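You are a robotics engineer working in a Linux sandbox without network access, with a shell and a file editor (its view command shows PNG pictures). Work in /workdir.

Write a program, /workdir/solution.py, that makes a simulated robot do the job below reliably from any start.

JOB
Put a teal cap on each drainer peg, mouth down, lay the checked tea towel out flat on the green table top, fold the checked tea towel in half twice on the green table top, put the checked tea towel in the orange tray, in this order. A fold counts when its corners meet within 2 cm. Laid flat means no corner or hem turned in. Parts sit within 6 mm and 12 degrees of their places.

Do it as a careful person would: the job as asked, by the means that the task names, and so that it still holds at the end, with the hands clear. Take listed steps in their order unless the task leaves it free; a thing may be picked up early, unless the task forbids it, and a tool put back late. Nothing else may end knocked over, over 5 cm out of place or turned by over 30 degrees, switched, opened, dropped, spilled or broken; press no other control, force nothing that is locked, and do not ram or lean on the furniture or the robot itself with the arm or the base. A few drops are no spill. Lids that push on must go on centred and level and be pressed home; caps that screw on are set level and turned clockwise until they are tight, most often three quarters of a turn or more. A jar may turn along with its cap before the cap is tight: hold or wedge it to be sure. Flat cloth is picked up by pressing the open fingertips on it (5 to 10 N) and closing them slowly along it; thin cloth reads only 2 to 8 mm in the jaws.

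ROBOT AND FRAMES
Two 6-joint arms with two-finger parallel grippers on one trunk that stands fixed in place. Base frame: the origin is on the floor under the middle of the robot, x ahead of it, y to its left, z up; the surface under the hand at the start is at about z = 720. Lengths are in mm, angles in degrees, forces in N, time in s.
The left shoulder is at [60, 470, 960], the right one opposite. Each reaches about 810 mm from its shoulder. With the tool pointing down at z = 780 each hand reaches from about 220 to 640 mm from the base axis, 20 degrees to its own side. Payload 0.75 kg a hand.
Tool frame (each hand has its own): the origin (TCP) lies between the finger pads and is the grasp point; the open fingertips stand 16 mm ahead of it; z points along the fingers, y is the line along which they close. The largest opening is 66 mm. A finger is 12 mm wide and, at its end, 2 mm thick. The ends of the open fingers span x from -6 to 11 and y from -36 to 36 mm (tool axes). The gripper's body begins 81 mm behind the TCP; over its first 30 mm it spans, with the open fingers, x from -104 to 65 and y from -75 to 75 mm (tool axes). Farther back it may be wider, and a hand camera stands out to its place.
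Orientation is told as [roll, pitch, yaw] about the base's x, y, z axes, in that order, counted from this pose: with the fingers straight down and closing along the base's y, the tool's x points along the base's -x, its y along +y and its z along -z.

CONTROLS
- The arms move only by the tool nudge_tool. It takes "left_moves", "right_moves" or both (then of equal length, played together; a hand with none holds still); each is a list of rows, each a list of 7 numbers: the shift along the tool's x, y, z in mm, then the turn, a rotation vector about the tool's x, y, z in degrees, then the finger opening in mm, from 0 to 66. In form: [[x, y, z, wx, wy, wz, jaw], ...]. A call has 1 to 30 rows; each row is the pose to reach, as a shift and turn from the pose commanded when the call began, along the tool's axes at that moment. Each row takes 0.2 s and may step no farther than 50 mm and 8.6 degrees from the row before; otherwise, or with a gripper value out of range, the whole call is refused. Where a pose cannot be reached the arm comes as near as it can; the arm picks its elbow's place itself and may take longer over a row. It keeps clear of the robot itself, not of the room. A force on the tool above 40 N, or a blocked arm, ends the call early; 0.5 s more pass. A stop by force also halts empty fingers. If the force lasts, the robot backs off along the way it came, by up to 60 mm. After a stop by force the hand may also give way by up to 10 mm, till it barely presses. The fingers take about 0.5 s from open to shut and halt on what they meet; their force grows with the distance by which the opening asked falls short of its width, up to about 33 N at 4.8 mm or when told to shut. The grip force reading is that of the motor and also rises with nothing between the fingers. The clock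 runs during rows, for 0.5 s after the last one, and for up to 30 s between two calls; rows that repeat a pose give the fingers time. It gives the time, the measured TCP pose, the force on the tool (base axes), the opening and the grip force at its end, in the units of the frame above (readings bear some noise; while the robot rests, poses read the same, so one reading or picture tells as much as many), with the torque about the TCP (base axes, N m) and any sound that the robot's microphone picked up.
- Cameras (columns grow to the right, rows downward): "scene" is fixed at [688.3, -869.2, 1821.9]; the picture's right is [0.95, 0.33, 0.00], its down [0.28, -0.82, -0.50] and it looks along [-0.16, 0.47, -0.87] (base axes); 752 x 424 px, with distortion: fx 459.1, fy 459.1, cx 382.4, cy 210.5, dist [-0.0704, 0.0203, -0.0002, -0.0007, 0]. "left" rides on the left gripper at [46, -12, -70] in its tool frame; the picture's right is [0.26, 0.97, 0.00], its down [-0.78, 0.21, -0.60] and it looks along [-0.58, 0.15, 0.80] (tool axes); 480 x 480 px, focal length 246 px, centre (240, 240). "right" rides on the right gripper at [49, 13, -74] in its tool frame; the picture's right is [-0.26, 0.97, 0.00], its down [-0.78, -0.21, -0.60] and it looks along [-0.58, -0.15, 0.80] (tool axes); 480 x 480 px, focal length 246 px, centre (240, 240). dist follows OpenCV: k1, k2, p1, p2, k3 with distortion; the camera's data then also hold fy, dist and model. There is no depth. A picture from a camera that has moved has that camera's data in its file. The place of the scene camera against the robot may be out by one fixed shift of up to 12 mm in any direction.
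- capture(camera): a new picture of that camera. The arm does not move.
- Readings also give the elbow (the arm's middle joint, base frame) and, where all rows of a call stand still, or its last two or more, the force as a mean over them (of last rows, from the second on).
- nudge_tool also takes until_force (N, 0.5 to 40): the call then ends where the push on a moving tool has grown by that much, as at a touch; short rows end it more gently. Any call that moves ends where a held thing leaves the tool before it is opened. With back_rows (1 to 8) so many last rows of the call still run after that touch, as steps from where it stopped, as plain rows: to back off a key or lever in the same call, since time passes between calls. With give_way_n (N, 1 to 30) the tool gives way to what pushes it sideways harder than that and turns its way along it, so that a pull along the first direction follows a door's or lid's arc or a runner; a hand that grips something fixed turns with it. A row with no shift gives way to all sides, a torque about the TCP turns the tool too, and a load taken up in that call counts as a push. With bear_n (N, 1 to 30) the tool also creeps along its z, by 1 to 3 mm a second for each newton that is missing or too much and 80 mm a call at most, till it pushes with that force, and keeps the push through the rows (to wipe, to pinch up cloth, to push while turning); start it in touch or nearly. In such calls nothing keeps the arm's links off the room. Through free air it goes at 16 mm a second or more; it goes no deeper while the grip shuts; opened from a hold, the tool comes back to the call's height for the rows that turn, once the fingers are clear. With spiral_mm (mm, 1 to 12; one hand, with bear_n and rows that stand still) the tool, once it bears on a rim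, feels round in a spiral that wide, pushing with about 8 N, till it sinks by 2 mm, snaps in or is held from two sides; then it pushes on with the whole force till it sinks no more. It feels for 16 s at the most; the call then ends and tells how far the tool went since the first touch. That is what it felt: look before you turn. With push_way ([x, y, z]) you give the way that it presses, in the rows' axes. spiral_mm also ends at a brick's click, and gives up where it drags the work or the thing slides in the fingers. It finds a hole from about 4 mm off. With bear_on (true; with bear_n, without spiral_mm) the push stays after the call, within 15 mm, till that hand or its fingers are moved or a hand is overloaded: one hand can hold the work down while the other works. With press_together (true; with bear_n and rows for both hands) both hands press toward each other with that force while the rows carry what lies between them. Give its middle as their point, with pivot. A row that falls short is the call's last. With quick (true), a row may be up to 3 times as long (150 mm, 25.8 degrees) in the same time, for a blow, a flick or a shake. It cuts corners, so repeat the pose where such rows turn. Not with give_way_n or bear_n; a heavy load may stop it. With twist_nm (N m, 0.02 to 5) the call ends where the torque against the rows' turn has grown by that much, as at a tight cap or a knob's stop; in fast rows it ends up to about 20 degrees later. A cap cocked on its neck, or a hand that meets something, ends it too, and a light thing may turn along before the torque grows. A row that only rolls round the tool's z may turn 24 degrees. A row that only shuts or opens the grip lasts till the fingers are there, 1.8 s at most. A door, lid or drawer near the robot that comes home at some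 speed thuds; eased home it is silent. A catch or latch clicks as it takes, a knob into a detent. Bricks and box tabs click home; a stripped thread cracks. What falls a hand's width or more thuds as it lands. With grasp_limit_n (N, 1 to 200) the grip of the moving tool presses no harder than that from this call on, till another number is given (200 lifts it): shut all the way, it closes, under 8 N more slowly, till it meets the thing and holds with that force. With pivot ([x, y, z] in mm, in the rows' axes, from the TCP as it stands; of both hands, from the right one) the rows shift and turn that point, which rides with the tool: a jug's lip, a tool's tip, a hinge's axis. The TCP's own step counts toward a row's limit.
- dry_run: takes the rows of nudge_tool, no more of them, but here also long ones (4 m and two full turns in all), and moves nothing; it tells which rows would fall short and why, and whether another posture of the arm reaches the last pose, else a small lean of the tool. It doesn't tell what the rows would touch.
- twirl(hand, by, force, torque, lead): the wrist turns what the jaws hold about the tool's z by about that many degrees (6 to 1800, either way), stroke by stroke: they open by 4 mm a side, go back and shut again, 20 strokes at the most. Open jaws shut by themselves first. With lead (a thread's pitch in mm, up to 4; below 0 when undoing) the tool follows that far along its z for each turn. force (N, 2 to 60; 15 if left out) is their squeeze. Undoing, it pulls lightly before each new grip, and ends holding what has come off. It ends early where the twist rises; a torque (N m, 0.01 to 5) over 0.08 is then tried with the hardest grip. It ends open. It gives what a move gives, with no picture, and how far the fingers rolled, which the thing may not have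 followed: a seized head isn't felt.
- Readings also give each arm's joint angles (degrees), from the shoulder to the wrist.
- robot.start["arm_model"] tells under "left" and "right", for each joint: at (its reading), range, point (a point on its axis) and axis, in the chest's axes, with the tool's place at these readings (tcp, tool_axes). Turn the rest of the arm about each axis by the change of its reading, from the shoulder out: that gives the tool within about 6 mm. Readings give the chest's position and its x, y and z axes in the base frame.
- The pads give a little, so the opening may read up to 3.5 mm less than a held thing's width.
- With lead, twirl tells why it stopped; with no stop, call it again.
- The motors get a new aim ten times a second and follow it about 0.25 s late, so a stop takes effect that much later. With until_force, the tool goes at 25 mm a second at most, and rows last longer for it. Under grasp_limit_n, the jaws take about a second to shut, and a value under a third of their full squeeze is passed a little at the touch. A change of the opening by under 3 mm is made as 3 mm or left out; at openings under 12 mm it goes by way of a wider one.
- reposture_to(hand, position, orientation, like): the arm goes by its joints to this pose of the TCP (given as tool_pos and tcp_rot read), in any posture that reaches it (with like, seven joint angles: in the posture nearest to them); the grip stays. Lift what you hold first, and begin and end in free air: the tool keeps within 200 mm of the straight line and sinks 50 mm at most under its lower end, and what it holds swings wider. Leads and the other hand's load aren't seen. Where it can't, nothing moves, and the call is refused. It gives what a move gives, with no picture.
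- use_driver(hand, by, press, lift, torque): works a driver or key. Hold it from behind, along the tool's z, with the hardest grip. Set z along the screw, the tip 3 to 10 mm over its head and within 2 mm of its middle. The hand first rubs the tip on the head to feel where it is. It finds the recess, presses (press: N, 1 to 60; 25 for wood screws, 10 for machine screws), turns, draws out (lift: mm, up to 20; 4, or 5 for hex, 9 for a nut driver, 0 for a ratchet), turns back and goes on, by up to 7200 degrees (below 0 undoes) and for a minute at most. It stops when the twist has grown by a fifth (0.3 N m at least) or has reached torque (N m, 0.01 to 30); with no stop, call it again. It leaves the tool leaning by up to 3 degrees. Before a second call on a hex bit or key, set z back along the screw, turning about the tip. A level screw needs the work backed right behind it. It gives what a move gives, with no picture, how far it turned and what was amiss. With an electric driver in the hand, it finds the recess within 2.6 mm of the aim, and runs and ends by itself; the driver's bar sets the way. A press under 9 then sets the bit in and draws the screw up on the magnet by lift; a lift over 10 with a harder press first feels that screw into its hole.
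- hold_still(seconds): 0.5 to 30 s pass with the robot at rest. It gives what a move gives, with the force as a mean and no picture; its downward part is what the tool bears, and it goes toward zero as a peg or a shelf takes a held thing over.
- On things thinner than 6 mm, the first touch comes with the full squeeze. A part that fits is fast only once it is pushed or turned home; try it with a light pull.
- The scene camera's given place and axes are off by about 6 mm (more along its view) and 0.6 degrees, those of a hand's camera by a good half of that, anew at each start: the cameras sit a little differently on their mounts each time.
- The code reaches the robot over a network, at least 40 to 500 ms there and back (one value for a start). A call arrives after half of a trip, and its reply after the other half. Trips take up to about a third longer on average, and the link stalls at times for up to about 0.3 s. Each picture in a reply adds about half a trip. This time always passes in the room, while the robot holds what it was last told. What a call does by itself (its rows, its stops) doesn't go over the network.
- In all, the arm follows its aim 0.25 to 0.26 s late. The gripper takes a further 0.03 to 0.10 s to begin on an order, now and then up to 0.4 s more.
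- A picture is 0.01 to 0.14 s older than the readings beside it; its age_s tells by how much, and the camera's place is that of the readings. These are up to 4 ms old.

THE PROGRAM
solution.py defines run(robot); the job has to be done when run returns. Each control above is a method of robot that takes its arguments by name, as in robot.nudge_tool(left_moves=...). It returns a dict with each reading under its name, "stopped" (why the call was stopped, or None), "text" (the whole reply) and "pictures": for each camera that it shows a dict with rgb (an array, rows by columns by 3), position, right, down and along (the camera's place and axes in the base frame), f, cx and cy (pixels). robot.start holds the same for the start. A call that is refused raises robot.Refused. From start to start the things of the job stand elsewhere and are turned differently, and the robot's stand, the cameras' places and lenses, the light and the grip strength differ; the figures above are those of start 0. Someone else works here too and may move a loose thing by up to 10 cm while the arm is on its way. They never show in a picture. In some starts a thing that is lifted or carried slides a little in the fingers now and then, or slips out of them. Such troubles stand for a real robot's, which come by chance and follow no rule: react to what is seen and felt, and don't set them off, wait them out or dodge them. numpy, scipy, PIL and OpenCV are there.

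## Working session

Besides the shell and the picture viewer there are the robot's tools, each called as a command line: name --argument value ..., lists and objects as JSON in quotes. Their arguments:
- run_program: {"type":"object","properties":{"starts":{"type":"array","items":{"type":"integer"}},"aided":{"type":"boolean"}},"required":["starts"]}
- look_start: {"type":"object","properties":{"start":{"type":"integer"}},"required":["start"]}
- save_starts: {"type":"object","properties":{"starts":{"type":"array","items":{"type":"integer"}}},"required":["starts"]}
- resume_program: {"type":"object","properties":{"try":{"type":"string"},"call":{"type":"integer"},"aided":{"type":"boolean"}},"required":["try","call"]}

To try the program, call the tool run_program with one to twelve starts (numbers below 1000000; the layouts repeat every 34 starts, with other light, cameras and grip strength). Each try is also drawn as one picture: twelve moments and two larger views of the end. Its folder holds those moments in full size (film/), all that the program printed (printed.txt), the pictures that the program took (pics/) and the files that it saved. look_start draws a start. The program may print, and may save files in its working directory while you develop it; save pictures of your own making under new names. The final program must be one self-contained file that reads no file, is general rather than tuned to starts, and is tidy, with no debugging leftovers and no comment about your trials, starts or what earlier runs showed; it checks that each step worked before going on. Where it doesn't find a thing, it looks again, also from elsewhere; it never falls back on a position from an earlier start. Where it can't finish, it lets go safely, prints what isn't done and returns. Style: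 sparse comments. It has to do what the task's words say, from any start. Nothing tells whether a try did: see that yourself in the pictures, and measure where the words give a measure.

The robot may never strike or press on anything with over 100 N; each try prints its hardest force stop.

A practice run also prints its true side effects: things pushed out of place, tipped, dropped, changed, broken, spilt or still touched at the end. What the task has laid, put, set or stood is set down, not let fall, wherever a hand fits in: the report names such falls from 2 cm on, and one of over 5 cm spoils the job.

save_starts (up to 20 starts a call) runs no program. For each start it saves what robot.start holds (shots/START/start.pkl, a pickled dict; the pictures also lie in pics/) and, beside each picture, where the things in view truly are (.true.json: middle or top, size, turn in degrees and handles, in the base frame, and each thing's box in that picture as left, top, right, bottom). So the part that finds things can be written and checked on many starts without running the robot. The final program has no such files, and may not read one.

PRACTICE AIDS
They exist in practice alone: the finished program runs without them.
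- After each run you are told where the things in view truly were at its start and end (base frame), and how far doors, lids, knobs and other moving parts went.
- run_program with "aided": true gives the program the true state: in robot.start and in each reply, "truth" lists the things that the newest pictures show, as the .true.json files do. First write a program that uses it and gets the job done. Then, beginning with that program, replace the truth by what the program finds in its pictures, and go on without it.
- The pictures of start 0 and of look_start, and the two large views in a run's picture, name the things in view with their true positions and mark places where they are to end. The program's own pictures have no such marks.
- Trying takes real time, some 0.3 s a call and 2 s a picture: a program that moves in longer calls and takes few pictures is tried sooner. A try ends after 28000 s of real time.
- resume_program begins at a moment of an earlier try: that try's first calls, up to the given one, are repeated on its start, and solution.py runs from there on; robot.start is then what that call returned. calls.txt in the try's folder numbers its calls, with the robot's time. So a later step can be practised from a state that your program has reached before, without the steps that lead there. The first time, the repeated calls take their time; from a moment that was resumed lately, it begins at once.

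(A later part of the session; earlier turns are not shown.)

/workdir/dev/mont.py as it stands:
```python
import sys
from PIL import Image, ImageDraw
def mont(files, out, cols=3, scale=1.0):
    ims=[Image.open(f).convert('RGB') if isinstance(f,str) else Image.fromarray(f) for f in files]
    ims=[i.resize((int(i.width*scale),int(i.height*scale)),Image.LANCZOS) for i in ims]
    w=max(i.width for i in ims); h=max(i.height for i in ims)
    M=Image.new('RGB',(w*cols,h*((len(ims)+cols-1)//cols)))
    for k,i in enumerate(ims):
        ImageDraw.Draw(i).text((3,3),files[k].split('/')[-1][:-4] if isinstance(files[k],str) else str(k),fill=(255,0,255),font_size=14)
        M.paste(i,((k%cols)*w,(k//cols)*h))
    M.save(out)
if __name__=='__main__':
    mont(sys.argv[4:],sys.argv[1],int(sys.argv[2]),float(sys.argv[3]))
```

```bash
cd /workdir; ls dev; wc -l dev/*.py; cat b.sh build.sh show.sh last.sh
```

```text
base0.py
calib.pkl
calib2.py
calib_study.py
capdbg.py
caps.py
chg.py
cloth.py
cloth_v1.py
clothdbg.py
col.py
core.py
counter.txt
creep.py
crop.py
dbg.py
dbg2.py
e1.py
e10.py
e11.py
e12.py
e13.py
e14.py
e2.py
e3.py
e4.py
e5.py
e6.py
e7.py
e8.py
e9.py
fake.py
fem.py
fing.py
fing2.py
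fric.py
fric2.py
hunt.py
hunt2.py
ik.py
lab2.py
layouts.py
ld.py
lookouts.py
main.py
mont.py
resume.txt
sw.py
tr.py
traces.py
variants.txt
x2.py
    33 dev/base0.py
    49 dev/calib2.py
    63 dev/calib_study.py
    23 dev/capdbg.py
   235 dev/caps.py
    14 dev/chg.py
   270 dev/cloth.py
   270 dev/cloth_v1.py
    17 dev/clothdbg.py
    27 dev/col.py
   714 dev/core.py
    12 dev/creep.py
     5 dev/crop.py
    81 dev/dbg.py
    49 dev/dbg2.py
    33 dev/e1.py
    38 dev/e10.py
    38 dev/e11.py
    47 dev/e12.py
    46 dev/e13.py
    25 dev/e14.py
    16 dev/e2.py
    29 dev/e3.py
    26 dev/e4.py
    52 dev/e5.py
    58 dev/e6.py
    59 dev/e7.py
    35 dev/e8.py
    83 dev/e9.py
    30 dev/fake.py
    51 dev/fem.py
    17 dev/fing.py
    55 dev/fing2.py
    30 dev/fric.py
    17 dev/fric2.py
    15 dev/hunt.py
    30 dev/hunt2.py
    15 dev/ik.py
   155 dev/lab2.py
    13 dev/layouts.py
    31 dev/ld.py
    17 dev/lookouts.py
    20 dev/main.py
    13 dev/mont.py
    19 dev/sw.py
    11 dev/tr.py
    33 dev/traces.py
    71 dev/x2.py
  3090 total
#!/bin/bash
cd /workdir; ./build.sh core.py caps.py cloth.py main.py dbg.py dbg2.py "$@" && python3 -c "
import ast;ast.parse(open('/workdir/solution.py').read())" && python3 -m pyflakes solution.py 2>/dev/null | grep -v "redefinition\|imported but" | head
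#!/bin/bash
cd /workdir/dev; cat "$@" > ../solution.py; python3 -m py_compile ../solution.py; date
#!/bin/bash
# show.sh RUN [grep -v pattern] : logs
cd /workdir; date; for d in runs/$1_start*; do echo == $d; sed 's/\.0\b//g; s/, /,/g; s/File "solution.py",//g; s/ the commanded pose.*//; s/the readings are from.*//' $d/log.txt | grep -v "locate_tray\|take_stock (\[\],0" | grep -v "${2:-zzzz}" | awk '!(/inspect/ && prev==$0) {print} {prev=$0}' | sed 's/.*Trouble: /TROUBLE /; s/nudge_tool ..stopped in //' | awk '{k=$0; sub(/^[0-9]+ /,"",k)} k!=p {print} {p=k}' | cut -c1-200; done
#!/bin/bash
# last.sh RUN n cols scale : montage of the last n ortho pictures of each try
cd /workdir; python3 dev/mont.py v/m.png $3 $4 $(for d in runs/$1_start*; do ls $d/c*.jpg | tail -$2; done)
```

```bash
cd /workdir; cat dev/core.py
```

```text
"""Caps onto the drainer pegs, then the tea towel: laid flat, folded twice, put in the tray."""
import itertools

import cv2
import numpy as np
from scipy.ndimage import binary_fill_holes, distance_transform_edt, map_coordinates
from scipy.optimize import least_squares, minimize
from scipy.spatial.transform import Rotation

SIDES = ('left', 'right')
UP = np.array([0., 0., 1.])
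TABLE_Z = 720.
TABLE_SIZE = (580., 1180.)
BOARD_Z = 728.
BOARD_SIZE = (170., 300.)
TRAY_Z, TRAY_RIM = 724., 750.
TRAY_SIZE = (300., 230.)
TIP = np.array([3.7, 0., 16.])
DEADBAND = np.array([.27, .35, .42, .15, .1, .25])
STIFFNESS = np.array([60., 265., 227., 15., 37., 15.])


class Trouble(Exception):
    pass


# ---------------------------------------------------------------- geometry

def norm(v):
    return np.linalg.norm(v, axis=-1)


def unit(v):
    v = np.asarray(v, float)
    return v / np.maximum(norm(v), 1e-9)[..., None]


def heading(deg):
    return np.array([np.cos(np.radians(deg)), np.sin(np.radians(deg))])


def bearing(v):
    return np.degrees(np.arctan2(v[1], v[0]))


def wrap(deg, period=360):
    return (deg + period / 2) % period - period / 2


def across(v):
    return np.stack([-v[..., 1], v[..., 0]], -1)


def at_height(xy, z):
    xy = np.asarray(xy, float)[..., :2]
    return np.concatenate([xy, np.broadcast_to(z, xy.shape[:-1])[..., None]], -1)


def turn(rotvec):
    return cv2.Rodrigues(np.radians(np.asarray(rotvec, float)))[0]


def rotvec(R):
    return Rotation.from_matrix(R).as_rotvec(degrees=True)


def frame(p=(0, 0, 0), R=np.eye(3)):
    T = np.eye(4)
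    T[:3, :3], T[:3, 3] = R, p
    return T


def nudged(x):
    return frame(x[:3], turn(x[3:6]))


def apply(T, points):
    return np.asarray(points, float) @ T[:3, :3].T + T[:3, 3]


def shifted(T, by):
    return frame(T[:3, 3] + by, T[:3, :3])


def pose(p, yaw=0., lean=0., roll=0.):
    """Fingertip pose: the camera faces along yaw, and the fingers lean that way from the vertical."""
    return frame(p, turn([0, 0, yaw]) @ turn([0, -lean, 0]) @ turn([roll, 0, 0]) @ np.diag([-1., 1., -1.]))


def blend(A, B, t):
    R = turn(t * rotvec(B[:3, :3] @ A[:3, :3].T)) @ A[:3, :3]
    return frame(A[:3, 3] + t * (B[:3, 3] - A[:3, 3]), R)


def rectangle(place, size):
    u = heading(place[2])
    signs = np.array([[-1, -1], [1, -1], [1, 1], [-1, 1]])
    return np.array(place[:2]) + (signs * size / 2) @ np.array([u, across(u)])


def depth_inside(points, corners):
    """How far points lie within a convex, counter-clockwise polygon (below 0: outside)."""
    inward = across(unit(np.roll(corners, -1, 0) - corners))
    return ((np.asarray(points)[..., None, :2] - corners) * inward).sum(-1).min(-1)


def sample(image, uv, outside=0.):
    return map_coordinates(image, [uv[..., 1], uv[..., 0]], order=1, cval=outside)


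def disc(radius):
    return cv2.getStructuringElement(cv2.MORPH_ELLIPSE, (2 * radius + 1,) * 2)


def morph(mask, op, radius):
    return cv2.morphologyEx(mask.astype(np.uint8), op, disc(radius)) > 0


def blobs(mask, least):
    count, labels, stats, _ = cv2.connectedComponentsWithStats(mask.astype(np.uint8), connectivity=4)
    order = sorted(range(1, count), key=lambda i: -stats[i, 4])
    return [labels == i for i in order if stats[i, 4] >= least]


def pixels(mask):
    return np.argwhere(mask)[:, ::-1].astype(float)


# ---------------------------------------------------------------- arms

class Arm:
    """Joint model of one arm, with the offsets that lie between its readings and the truth."""
    JOINTS = [0, 1, 3, 4, 5, 6]

    def __init__(self, side, start):
        model = start['arm_model'][side]
        chest = np.array(start['chest position'])
        self.side = side
        self.rest = np.array(model['at'])[self.JOINTS]
        self.limits = np.array(model['range'])[self.JOINTS]
        self.axes = unit(np.array(model['axis'])[self.JOINTS])
        self.points = np.array(model['point'])[self.JOINTS] + chest
        self.tool = frame(model['tcp'] + chest, Rotation.from_matrix(np.array(model['tool_axes']).T).as_matrix())
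        self.shoulder = self.points[1]
        self.error = np.zeros(15)
        self.mount_error = np.zeros(6)
        self.mount = None
        self.jaw = 66.
        self.q = self.rest
        self.read(start)
        self.aim = self.q.copy()
        self.goal = self.tip()

    def chain(self, q):
        T, axes, points = np.eye(4), [], []
        for axis, point, angle in zip(self.axes, self.points, q - self.rest):
            axes.append(T[:3, :3] @ axis)
            points.append(apply(T, point))
            R = turn(axis * angle)
            T = T @ frame(point - R @ point, R)
        return T @ self.tool, np.array(axes), np.array(points)

    def true_tool(self, q, error=None):
        error = self.error if error is None else error
        offsets = error[:6].copy()
        if error[12:].any():
            T, _, points = self.chain(q)
            outward = unit((points[4] - self.shoulder)[:2])
            offsets[[1, 2, 4]] += error[12:] * ((T[:2, 3] - points[[1, 2, 4], :2]) @ outward) / 300
        R = turn(error[9:12])
        return frame(self.shoulder - R @ self.shoulder + error[6:9], R) @ self.chain(q + offsets)[0]

    def tip(self, q=None):
        return self.true_tool(self.q if q is None else q) @ frame(TIP)

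    def bulk(self):
        """Convex lumps that together cover the arm."""
        tool, points = self.true_tool(self.q), self.chain(self.q)[2]
        spine = np.r_[points[[1, 2, 4]], [apply(tool, [0, 0, -130])]]
        cube = np.array(list(itertools.product((-1, 1), repeat=3)))
        lumps = [bead + 42 * cube for a, b in zip(spine, spine[1:]) for bead in np.linspace(a, b, 5)]
        lumps.append(apply(tool, cube * [90, 78, 45] + [-20, 0, -120]))
        return lumps + [apply(tool, finger_points(FINGER_HULL, sign, self.width)) for sign in (-1, 1)]

    def solve(self, goal, q, as_read=False):
        """Joint readings, found from q on, that bring the fingertips to the goal; None if there are none."""
        for _ in range(40):
            tool, axes, points = self.chain(q if as_read else q + self.error[:6])
            T = tool if as_read else self.tip(q)
            miss = np.r_[goal[:3, 3] - T[:3, 3], 200 * np.radians(rotvec(goal[:3, :3] @ T[:3, :3].T))]
            if norm(miss) < .05:
                inside = (q > self.limits[:, 0] + 2) & (q < self.limits[:, 1] - 2)
                return q if as_read or (inside.all() and q[2] > 10) else None
            J = np.r_[np.cross(axes, T[:3, 3] - points).T, 200 * axes.T]
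            step = np.degrees(np.linalg.solve(J.T @ J + 4 * np.eye(6), J.T @ miss))
            q = q + step * min(1, 20 / np.abs(step).max())
        return None

    def eased(self, T, axis=None):
        """Leans the fingers away from the shoulder, about the axis if one is given, as far as the reach asks."""
        about = np.cross(unit(at_height(T[:3, 3] - self.shoulder, 0)), UP)
        if axis is not None:
            about = axis * np.sign(axis @ about)
        for tilt in range(41):
            R = turn(about * tilt) @ T[:3, :3]
            if norm(T[:3, 3] - 216 * R[:, 2] - self.shoulder) < 570:
                break
        return frame(T[:3, 3], R)

    def read(self, reply):
        name = self.side + '_'
        angles = np.array(reply[name + 'joint angles'])[self.JOINTS]
        T = self.chain(angles)[0]
        T[:3, 3] = reply[name + 'tool_pos']
        fine = self.solve(T, angles, as_read=True)
        self.q = angles if fine is None or np.abs(fine - angles).max() > .3 else fine
        self.width = reply[name + 'width']
        self.force = np.array(reply.get(name + 'mean force', reply[name + 'ft_force']))

    def joint_path(self, poses):
        q, path = self.q, []
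        for T in poses:
            q = self.solve(T, q)
            if q is None:
                raise Trouble('the %s hand cannot reach %s' % (self.side, T[:3, 3].round()))
            path.append(q)

    def aims(self, path):
        """Commands that lead each joint by what its friction holds it back."""
        lead, last, aims = np.clip(self.aim - self.q, -DEADBAND, DEADBAND), self.q, []
        for q in path:
            moving = np.abs(q - last) > DEADBAND / 3
            lead = np.where(moving, np.sign(q - last) * DEADBAND, lead)
            last = np.where(moving, q, last)
            aims.append(q + lead)
        return aims

    def strain(self, q, force):
        """By how much the commands must lead the joints for the fingertips to push with that force."""
        tool, axes, points = self.chain(q)
        return np.degrees(np.cross(axes, apply(tool, TIP) - points) @ force / 1000 / STIFFNESS)

    def rows(self, aims, jaws):
        back = np.linalg.inv(self.chain(self.aim)[0])
        steps = [back @ self.chain(q)[0] for q in aims]
        return [[*map(float, T[:3, 3]), *map(float, rotvec(T[:3, :3])), float(jaw)] for T, jaw in zip(steps, jaws)]


class Hands:
    """Moves one or both hands; poses are those of the point between the fingertips."""

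    def __init__(self, robot):
        self.robot = robot
        self.arms = {side: Arm(side, robot.start) for side in SIDES}

    def __getitem__(self, side):
        return self.arms[side]

    def send(self, aims, jaws=None, free=True, **options):
        jaws = {s: (jaws or {}).get(s, [self[s].jaw] * len(aims[s])) for s in aims}
        reply = self.robot.nudge_tool(**{s + '_moves': self[s].rows(aims[s], jaws[s]) for s in aims}, **options)
        for side, arm in self.arms.items():
            before = arm.q
            arm.read(reply)
            if side in aims:
                arm.jaw = jaws[side][-1]
                arm.aim = arm.q.copy() if reply['stopped'] else aims[side][-1]
                if free:
                    lead = np.clip(arm.aim - arm.q, -2 * DEADBAND, 2 * DEADBAND)
                    arm.aim = arm.q + np.where(np.abs(arm.q - before) > .2, (lead + np.sign(lead) * DEADBAND) / 2, lead)
        return reply

    def follow(self, paths, step=30., jaws=None, settle=0.):
        """Runs the hands together through their lists of poses, easing in and out."""
        keys = {s: [self[s].tip()] + list(path) for s, path in paths.items()}
        legs = [max(max(norm(k[i + 1][:3, 3] - k[i][:3, 3]) / step,
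                        norm(rotvec(k[i + 1][:3, :3] @ k[i][:3, :3].T)) / 6, 1e-3) for k in keys.values())
                for i in range(len(next(iter(keys.values()))) - 1)]
        marks = np.r_[0, np.cumsum(legs)]
        speeds = np.ones(int(np.ceil(marks[-1])) + 1)
        speeds[[0, -1]] = .5
        places = np.interp(np.cumsum(speeds) / speeds.sum() * marks[-1], marks, np.arange(len(marks)))
        aims = {}
        for side, k in keys.items():
            poses = [blend(k[min(int(t), len(legs) - 1)], k[min(int(t) + 1, len(legs))], t - min(int(t), len(legs) - 1))
                     for t in places]
            aims[side] = self[side].aims(self[side].joint_path(poses))
        ease = int(max(norm(self[s].tip(a[0])[:3, 3] - self[s].tip(self[s].aim)[:3, 3]) for s, a in aims.items()) / 36)
        aims = {s: [*np.linspace(self[s].aim, a[0], ease + 2)[1:-1], *a] for s, a in aims.items()}
        for i in range(0, len(places) + ease, 30):
            part = {s: a[i:i + 30] for s, a in aims.items()}
            reply = self.send(part, {s: [w] * len(part[s]) for s, w in (jaws or {}).items()})
            astray = max(norm(self[s].tip()[:3, 3] - self[s].tip(part[s][-1])[:3, 3]) for s in part)
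            if reply['stopped'] or astray > 30:
                raise Trouble('a move was cut short: %s' % reply['stopped'])
        for side in keys:
            self[side].goal = keys[side][-1]
        if settle:
            self.settle(list(keys), settle)

    def move(self, side, goal, step=30., jaw=None, settle=0.):
        self.follow({side: [goal]}, step, None if jaw is None else {side: jaw}, settle)

    def settle(self, sides, within):
        for _ in range(5):
            aims = {}
            for arm in map(self.arms.get, sides):
                off = (arm.goal[:3, 3] - arm.tip()[:3, 3]) * [1, 1, .5]
                if norm(off) > within:
                    miss = arm.joint_path([shifted(arm.tip(), off)])[0] - arm.q
                    lead = np.sign(miss) * np.maximum(np.sign(miss) * (arm.aim - arm.q), .6 * DEADBAND)
                    aims[arm.side] = [np.where(np.abs(miss) > .07, arm.q + miss + lead, arm.aim)] * 2
            if not aims:
                return
            self.send(aims)

    def press(self, goals, force):
        """Lowers the fingertips onto the goals and leaves them pressing down there."""
        aims = {}
        for side, goal in goals.items():
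            arm = self[side]
            way = [blend(arm.tip(), goal, t) for t in (.3, .6, .85, 1)]
            aims[side] = arm.aims(arm.joint_path(way))
            aims[side] += [aims[side][-1] + t * arm.strain(aims[side][-1], -force * UP) for t in (.4, .8, 1, 1)]
            arm.goal = goal
        return self.send(aims, free=False)

    def drag(self, paths, force):
        aims = {s: [q + self[s].strain(q, -force * UP) for q in self[s].aims(self[s].joint_path(path + path[-1:]))]
                for s, path in paths.items()}
        for i in range(0, len(next(iter(aims.values()))), 30):
            if self.send({s: a[i:i + 30] for s, a in aims.items()}, free=False)['stopped']:
                break

    def rise(self, sides, by):
        self.follow({s: [shifted(self[s].tip(), by * UP)] for s in sides}, 15)

    def park(self, *sides):
        self.follow({s: [pose([330, 420 if s == 'left' else -420, 900])] for s in sides}, 40, {s: 66 for s in sides})

    def set_jaws(self, widths, rows=1, free=True, **options):
        aims = {s: [self[s].aim] * (rows + 1) for s in widths}
        jaws = {s: [*np.linspace(self[s].jaw, w, rows + 1)[1:], w] for s, w in widths.items()}
        return self.send(aims, jaws, free, **options)


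# ---------------------------------------------------------------- pictures

def finger_points(local, sign, width):
    return (np.array(local, float) + [0, width / 2, 0]) * [1, sign, 1]


def finger_outline(width):
    """Points on the edges of the fingers that the hand's camera sees against the room, and their directions."""
    edges = [([8.3, 3, 16], [17.1, 19, -25], np.linspace(.08, .6, 12)),
             ([-1, 0, 16], [8.3, 0, 16], np.linspace(.2, .8, 6)),
             ([-20.5, 5, -40], [-1, 0, 16], np.linspace(.1, .95, 16))]
    points, ways = [], []
    for sign, (a, b, shares) in itertools.product((-1, 1), edges):
        a, b = finger_points([a, b], sign, width)
        points += [a + t * (b - a) for t in shares]
        ways += [-sign * unit(b - a)] * len(shares)
    return np.array(points), np.array(ways)


FINGER_HULL = [[-2, -1, 17], [9.3, -1, 17], [9.3, 4, 17], [19, 20, -25], [24, 32, -48], [22, 45, -52],
               [-29, 5, -60], [-29, 50, -60], [-25, 0, -75]]


class View:
< truncated lines 372-420 >
...e(-1, 1, 2), np.eye(3), self.dist).reshape(flat.shape)
        return at_height(flat, 1.) @ self.T[:3, :3].T

    def ground(self, uv, z=TABLE_Z):
        rays = self.rays(uv)
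        return (self.T[:3, 3] + rays * ((z - self.T[2, 3]) / np.minimum(rays[..., 2:], -1e-3)))[..., :2]

    def sees(self, points):
        ahead = (np.asarray(points) - self.T[:3, 3]) @ self.T[:3, 2] > 10
        return ahead & (sample(self.hidden.astype(np.float32), self.project(points), 1.) < .01)

    def normals(self, points, ways, T=None):
        uv = self.project(points, T)
        return uv, across(unit(self.project(points + ways, T) - uv))

    def mask_fingers(self):
        T = self.arm.mount @ nudged(self.arm.mount_error)
        mask = np.zeros(self.hidden.shape, np.uint8)
        for sign in (-1, 1):
            uv = self.project(finger_points(FINGER_HULL, sign, self.width), T)
            cv2.fillConvexPoly(mask, cv2.convexHull(np.clip(uv, -9000, 9000).astype(np.int32)), 1)
        mask[int(.86 * len(mask)):] = 1
        self.hidden = morph(mask, cv2.MORPH_DILATE, 2)

    def mask_arm(self, arm):
        mask = np.zeros(self.hidden.shape, np.uint8)
        for lump in arm.bulk():
            ahead = (lump - self.T[:3, 3]) @ self.T[:3, 2] > 15
            if ahead.sum() > 2:
                uv = np.clip(self.project(lump[ahead]), -9000, 9000)
                cv2.fillConvexPoly(mask, cv2.convexHull(uv.astype(np.int32)), 1)
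        self.hidden = self.hidden | morph(mask, cv2.MORPH_DILATE, 2)


class Plan:
    """A level grid onto which pictures are projected."""

    def __init__(self, corners, margin, step):
        self.low, self.step = np.min(corners, 0)[:2] - margin, step
        axes = map(np.arange, self.low, np.max(corners, 0)[:2] + margin, (step, step))
        self.points = np.stack(np.meshgrid(*axes), -1)

    def of(self, view, image, z):
        points = at_height(self.points, z)
        uv = view.project(points).astype(np.float32)
        return cv2.remap(image.astype(np.float32), uv, None, cv2.INTER_LINEAR), view.sees(points)

    def at(self, image, xy):
        return sample(image, (xy - self.low) / self.step)

    def vote(self, views, verdict, z):
        """The verdict (1, -1, or 0 for none) on each point, led by the view that shows it sharpest."""
        votes = 0.
        for view in views:
            value, seen = self.of(view, verdict(view), z)
            rays = at_height(self.points, z) - view.T[:3, 3]
            votes = votes + seen * value * (view.f[0] * rays[..., 2] / norm(rays) ** 2) ** 6
        return np.sign(votes) * (np.abs(votes) > 1e-6)

    def fit(self, verdicts, size):
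        """Centre and angle of the rectangle of that size whose verdicts add up to most."""
        verdicts = verdicts.astype(np.float32)
        middle, steps = np.median(self.points[verdicts > 0], 0), np.arange(-420, 420, 3.)

        def best_at(angle):
            u = heading(angle)
            grid = middle + steps[None, :, None] * u + steps[:, None, None] * across(u)
            sums = cv2.boxFilter(self.at(verdicts, grid), -1, tuple(int(s / 6) * 2 + 1 for s in size), normalize=False)
            return sums.max(), *grid.reshape(-1, 2)[sums.argmax()], angle

        rough = max(map(best_at, range(-90, 90, 4)))[3]
        return np.array(max(map(best_at, rough + np.arange(-3, 3.1, .5)))[1:])


def steepest(image, uv, normals, reach):
    """Where the image rises most along each normal, and by how much."""
    steps = np.arange(-reach - .75, reach + .76, .25)
    values = sample(image, uv[:, None] + steps[:, None] * normals[:, None], np.nan)
    rise = np.nan_to_num(values[:, 6:] - values[:, :-6], nan=-1e3)
    best = rise.argmax(1)
    inner = (best > 0) & (best < rise.shape[1] - 1) & np.isfinite(values).all(1)
    return uv + steps[best + 3][:, None] * normals, np.where(inner, rise.max(1), 0.)


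# ---------------------------------------------------------------- calibration

class Rig:
    """Finds the table, the draining board and the true poses of arms and cameras from the edges they show."""
    ARM_SPREAD = [.7, .7, .7, 3, 2, 3, 4, 4, 4, .4, .4, .4, .3, .3, .3]
    MOUNT_SPREAD = [5, 5, 5, .35, .35, .35]
    SCENE_SPREAD = [10, 10, 14, .6, .6, .6, 1.]

    def __init__(self, robot, hands):
        self.robot, self.hands = robot, hands
        self.table, self.board, self.tray = np.zeros((3, 3))
        self.scene_error = np.zeros(7)
        self.views, self.finger_edges = [], {}

    def look(self, name):
        picture = self.robot.capture(camera=name)['pictures'][name]
        arm = self.hands.arms.get(name)
        view = View(name, picture, arm)
        if arm:
            view.mount = np.linalg.inv(arm.chain(view.q)[0]) @ view.given
            if arm.mount is None:
                arm.mount = view.mount
        self.place(view)
        for other in self.hands.arms.values():
            if other is not arm and self.finger_edges:
                view.mask_arm(other)
        return view

    def place(self, view):
        view.T, view.f = self.camera(view, self.packed())
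        if view.arm:
            view.mask_fingers()

    def packed(self):
        arms = [np.r_[self.hands[s].error, self.hands[s].mount_error] for s in SIDES]
        return np.r_[arms[0], arms[1], self.scene_error, self.table, self.board]

    def unpack(self, x):
        for side, part in zip(SIDES, (x[:21], x[21:42])):
            self.hands[side].error, self.hands[side].mount_error = part[:15], part[15:]
        self.scene_error, self.table, self.board = x[42:49], x[49:52], x[52:55]

    def camera(self, view, x):
        if not view.arm:
            return view.given @ nudged(x[42:48]), view.given_f * (1 + x[48] / 100)
        part = x[21 * SIDES.index(view.name):]
        return view.arm.true_tool(view.q, part[:15]) @ view.mount @ nudged(part[15:21]), view.given_f

    @staticmethod
    def lines(x):
        """Ends of the table's and the board's edges; seen from above, the green lies on their left."""
        table = at_height(rectangle(x[49:52], TABLE_SIZE), TABLE_Z)
        board = at_height(rectangle(x[52:55], BOARD_SIZE)[::-1], BOARD_Z)
        return np.r_[table, board], np.r_[np.roll(table, -1, 0), np.roll(board, -1, 0)]

    def outline(self):
        return rectangle(self.table, TABLE_SIZE)

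    def guess_table(self, view):
        felt = blobs(morph(view.green, cv2.MORPH_OPEN, 2), 400)
        if not felt:
            return False
        low, high = np.percentile(view.ground(pixels(np.any(felt, 0))), [.1, 99.9], axis=0)
        self.table = np.array([high[0] - TABLE_SIZE[0] / 2, (low[1] + high[1]) / 2, 0.])
        return abs(high[1] - low[1] - TABLE_SIZE[1]) < 90

    def guess_board(self, view):
        wood = pixels((view.wood | view.teal) & ~view.hidden)
        wood = wood[depth_inside(view.ground(wood), self.outline()) > 20].astype(int)
        mask = np.zeros(view.wood.shape, bool)
        mask[wood[:, 1], wood[:, 0]] = True
        for blob in blobs(morph(mask, cv2.MORPH_OPEN, 3), 800):
            centre, size, angle = cv2.minAreaRect(view.ground(pixels(blob), BOARD_Z).astype(np.float32))
            if np.abs(np.sort(size) - BOARD_SIZE).max() < 45:
                self.board = np.r_[centre, wrap(angle + (0 if size[0] < size[1] else 90), 180)]
                return True
        return False

    def survey(self):
        hands = self.hands
        table = board = False
        for right in ([330, -400, 1020], [300, -560, 1000], [420, -250, 1020], [230, -330, 1050]):
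            hands.follow({'left': [pose([330, 260, 980], 0, -15)], 'right': [pose(right, 0, -20)]}, 40)
            scene, above = self.look('scene'), self.look('right')
            table = table or self.guess_table(scene)
            board = table and (self.guess_board(scene) or self.guess_board(above))
            if board:
                break
        else:
            raise Trouble('the table and the draining board are not in sight')
        self.views = [scene, above, self.look('left')]
        t, b = at_height(self.table, TABLE_Z), at_height(self.board, TABLE_Z)
        for left, right in ((pose(t + [-150, 400, 150], 50), pose(b + [20, -20, 150], 60)),
                            (pose(t + [-20, 300, 120], -35, 25), pose(b + [-30, 0, 90], 0)),
                            (pose(t + [-160, 220, 140], -75, 5), pose(b + [30, 0, 150], -60)),
                            (pose(t + [-110, 400, 170], -150, -10), pose(b + [50, 230, 130], 55, 25)),
                            (pose(t + [-140, 440, 110], -20, 0), pose(b + [130, 120, 180], 150, -10))):
            hands.follow({'left': [left], 'right': [right]}, 40)
            self.views += [self.look(side) for side in SIDES]
        self.calibrate()
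        self.locate_tray(self.views)

    def locate_tray(self, views):
        plan = Plan(self.outline(), 0, 2.)
        orange = plan.vote(views, lambda view: view.orange * 1. - view.green, TRAY_RIM)
        orange[depth_inside(plan.points, self.outline()) < 20] = 0
        if (orange > 0).sum() * plan.step ** 2 < .3 * np.prod(TRAY_SIZE):
            raise Trouble('the tray is not in sight')
        self.tray = plan.fit(orange, TRAY_SIZE)

    def fit_fingers(self, side):
        views = [v for v in self.views if v.name == side]
        arm, view = self.hands[side], views[0]
        light = np.sqrt(np.mean([np.minimum(v.bright, 140) for v in views], 0))
        points, ways = finger_outline(view.width)
        _, normals = view.normals(points, ways, arm.mount)
        shifts = np.array(list(itertools.product(np.arange(-15, 15.1, 1.5), repeat=3)))
        uv = view.project(points - (shifts @ arm.mount[:3, :3].T)[:, None], arm.mount)
        score = np.clip(sample(light, uv + 2.5 * normals) - sample(light, uv - 2.5 * normals), -2, 2).mean(1)
        arm.mount_error = np.r_[shifts[score.argmax()], 0, 0, 0]
        uv, normals = view.normals(points, ways, arm.mount @ nudged(arm.mount_error))
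        self.finger_edges[side] = view, points, steepest(light ** 2, uv, normals, 4)[0], normals

    def match_roughly(self, view, gate):
        """Pairs the wooden rims of the green with the nearest edge of the model that faces the same way."""
        soft = cv2.GaussianBlur(view.green.astype(np.float32), (0, 0), 2)
        uv = pixels(view.green & ~morph(view.green, cv2.MORPH_ERODE, 1) & ~view.hidden)[::3]
        outward = -unit(np.stack([sample(cv2.Sobel(soft, -1, *d), uv) for d in ((1, 0), (0, 1))], -1))
        wood, green = view.wood.astype(np.float32), view.green.astype(np.float32)
        keep = np.max([sample(wood, uv + d * outward) for d in (2, 3, 5)], 0) > .5
        keep &= sample(green, uv - 5 * outward) > .5
        uv, outward = uv[keep], outward[keep]
        line, share, points, ways = self.edge_samples(view, 4)
        if not len(uv) or not len(line):
            return line[:0], share[:0], uv[:0], uv[:0]
        model, normals = view.normals(points, ways)
        gaps = norm(uv[:, None] - model) + 1e4 * (outward @ normals.T < .9)
        nearest, keep = gaps.argmin(1), gaps.min(1) < gate
        nearest = nearest[keep]
        return line[nearest], share[nearest], uv[keep], normals[nearest]

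    def edge_samples(self, view, spacing):
        starts, ends = self.lines(self.packed())
        counts = (norm(ends - starts) / spacing).astype(int)
        line = np.repeat(np.arange(8), counts)
        share = np.concatenate([np.linspace(.01, .99, n) for n in counts])
        points = starts[line] + share[:, None] * (ends - starts)[line]
        keep = (points - view.T[:3, 3]) @ view.T[:3, 2] > 30
        keep &= np.abs(view.project(points) - view.centre).max(1) < 1.3 * view.centre.max()
        return line[keep], share[keep], points[keep], unit(ends - starts)[line[keep]]

    def match_finely(self, view, reach):
        line, share, points, ways = self.edge_samples(view, 3)
        uv, normals = view.normals(points, ways)
        apart = np.diff(np.floor(np.cumsum(np.r_[0, norm(np.diff(uv, axis=0))]) / 6), prepend=-1) > 0
        found, rise = steepest(view.smooth[..., 0], uv, normals, reach)
        wood, green = view.wood.astype(np.float32), view.green.astype(np.float32)
        keep = apart & (rise > 4) & view.sees(points)
        keep &= np.max([sample(wood, found + d * normals) for d in (1.5, 2.5)], 0) > .5
        keep &= np.max([sample(green, found - d * normals) for d in (4, 8, 12)], 0) > .5
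        return line[keep], share[keep], found[keep], normals[keep]

    def edge_misses(self, view, match, x):
        line, share, uv, normals = match
        starts, ends = self.lines(x)
        points = starts[line] + share[:, None] * (ends - starts)[line]
        return ((view.project(points, *self.camera(view, x)) - uv) * normals).sum(1)

    def adjust(self, matches, tolerance, rounds=2):
        spread = np.r_[(self.ARM_SPREAD + self.MOUNT_SPREAD) * 2, self.SCENE_SPREAD, 1e4, 1e4, 1., 1e4, 1e4, 1e3]
        x = self.packed()

        def finger_misses(side, x):
            view, points, uv, normals = self.finger_edges[side]
            T = view.arm.mount @ nudged(x[21 * SIDES.index(side) + 15:])
            return 2 * ((view.project(points, T) - uv) * normals).sum(1)

        terms = [(lambda x, v=v, m=m: self.edge_misses(v, m, x), v.name, tolerance, .4 / max(tolerance, 1))
                 for v, m in zip(self.views, matches) if len(m[0])]
        terms += [(lambda x, s=s: finger_misses(s, x), s, 2., 1.) for s in self.finger_edges]
        columns = {'left': range(21), 'right': range(21, 42), 'scene': range(42, 49)}
        for _ in range(rounds):
            H, g = np.diag(spread ** -2.), x / spread ** 2
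            for misses, name, scale, weight in terms:
                r = misses(x)
                J = np.zeros((len(r), len(x)))
                for i in [*columns[name], *range(49, 55)]:
                    J[:, i] = (misses(x + .01 * np.eye(len(x))[i]) - r) / .01
                w = weight ** 2 / (1 + (r / scale) ** 2)
                H, g = H + J.T @ (w[:, None] * J), g + J.T @ (w * r)
            x = x - np.linalg.solve(H, g)
        self.unpack(x)
        for view in self.views:
            self.place(view)

    def calibrate(self):
        """Fits everything to the views gathered so far; gives the usual miss of their edges in pixels."""
        for side in SIDES:
            if side not in self.finger_edges and any(v.name == side for v in self.views):
                self.fit_fingers(side)
        for view in self.views:
            self.place(view)
        for gate in (55, 40, 25, 12):
            self.adjust([self.match_roughly(v, gate) for v in self.views], gate / 4)
        for reach in (5, 3):
            matches = [self.match_finely(v, reach) for v in self.views]
            self.adjust(matches, 1.)
        for arm in self.hands.arms.values():
            arm.goal = arm.tip()
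        return [np.median(np.abs(self.edge_misses(v, m, self.packed()))) if len(m[0]) > 10 else np.inf
                for v, m in zip(self.views, matches)]
```

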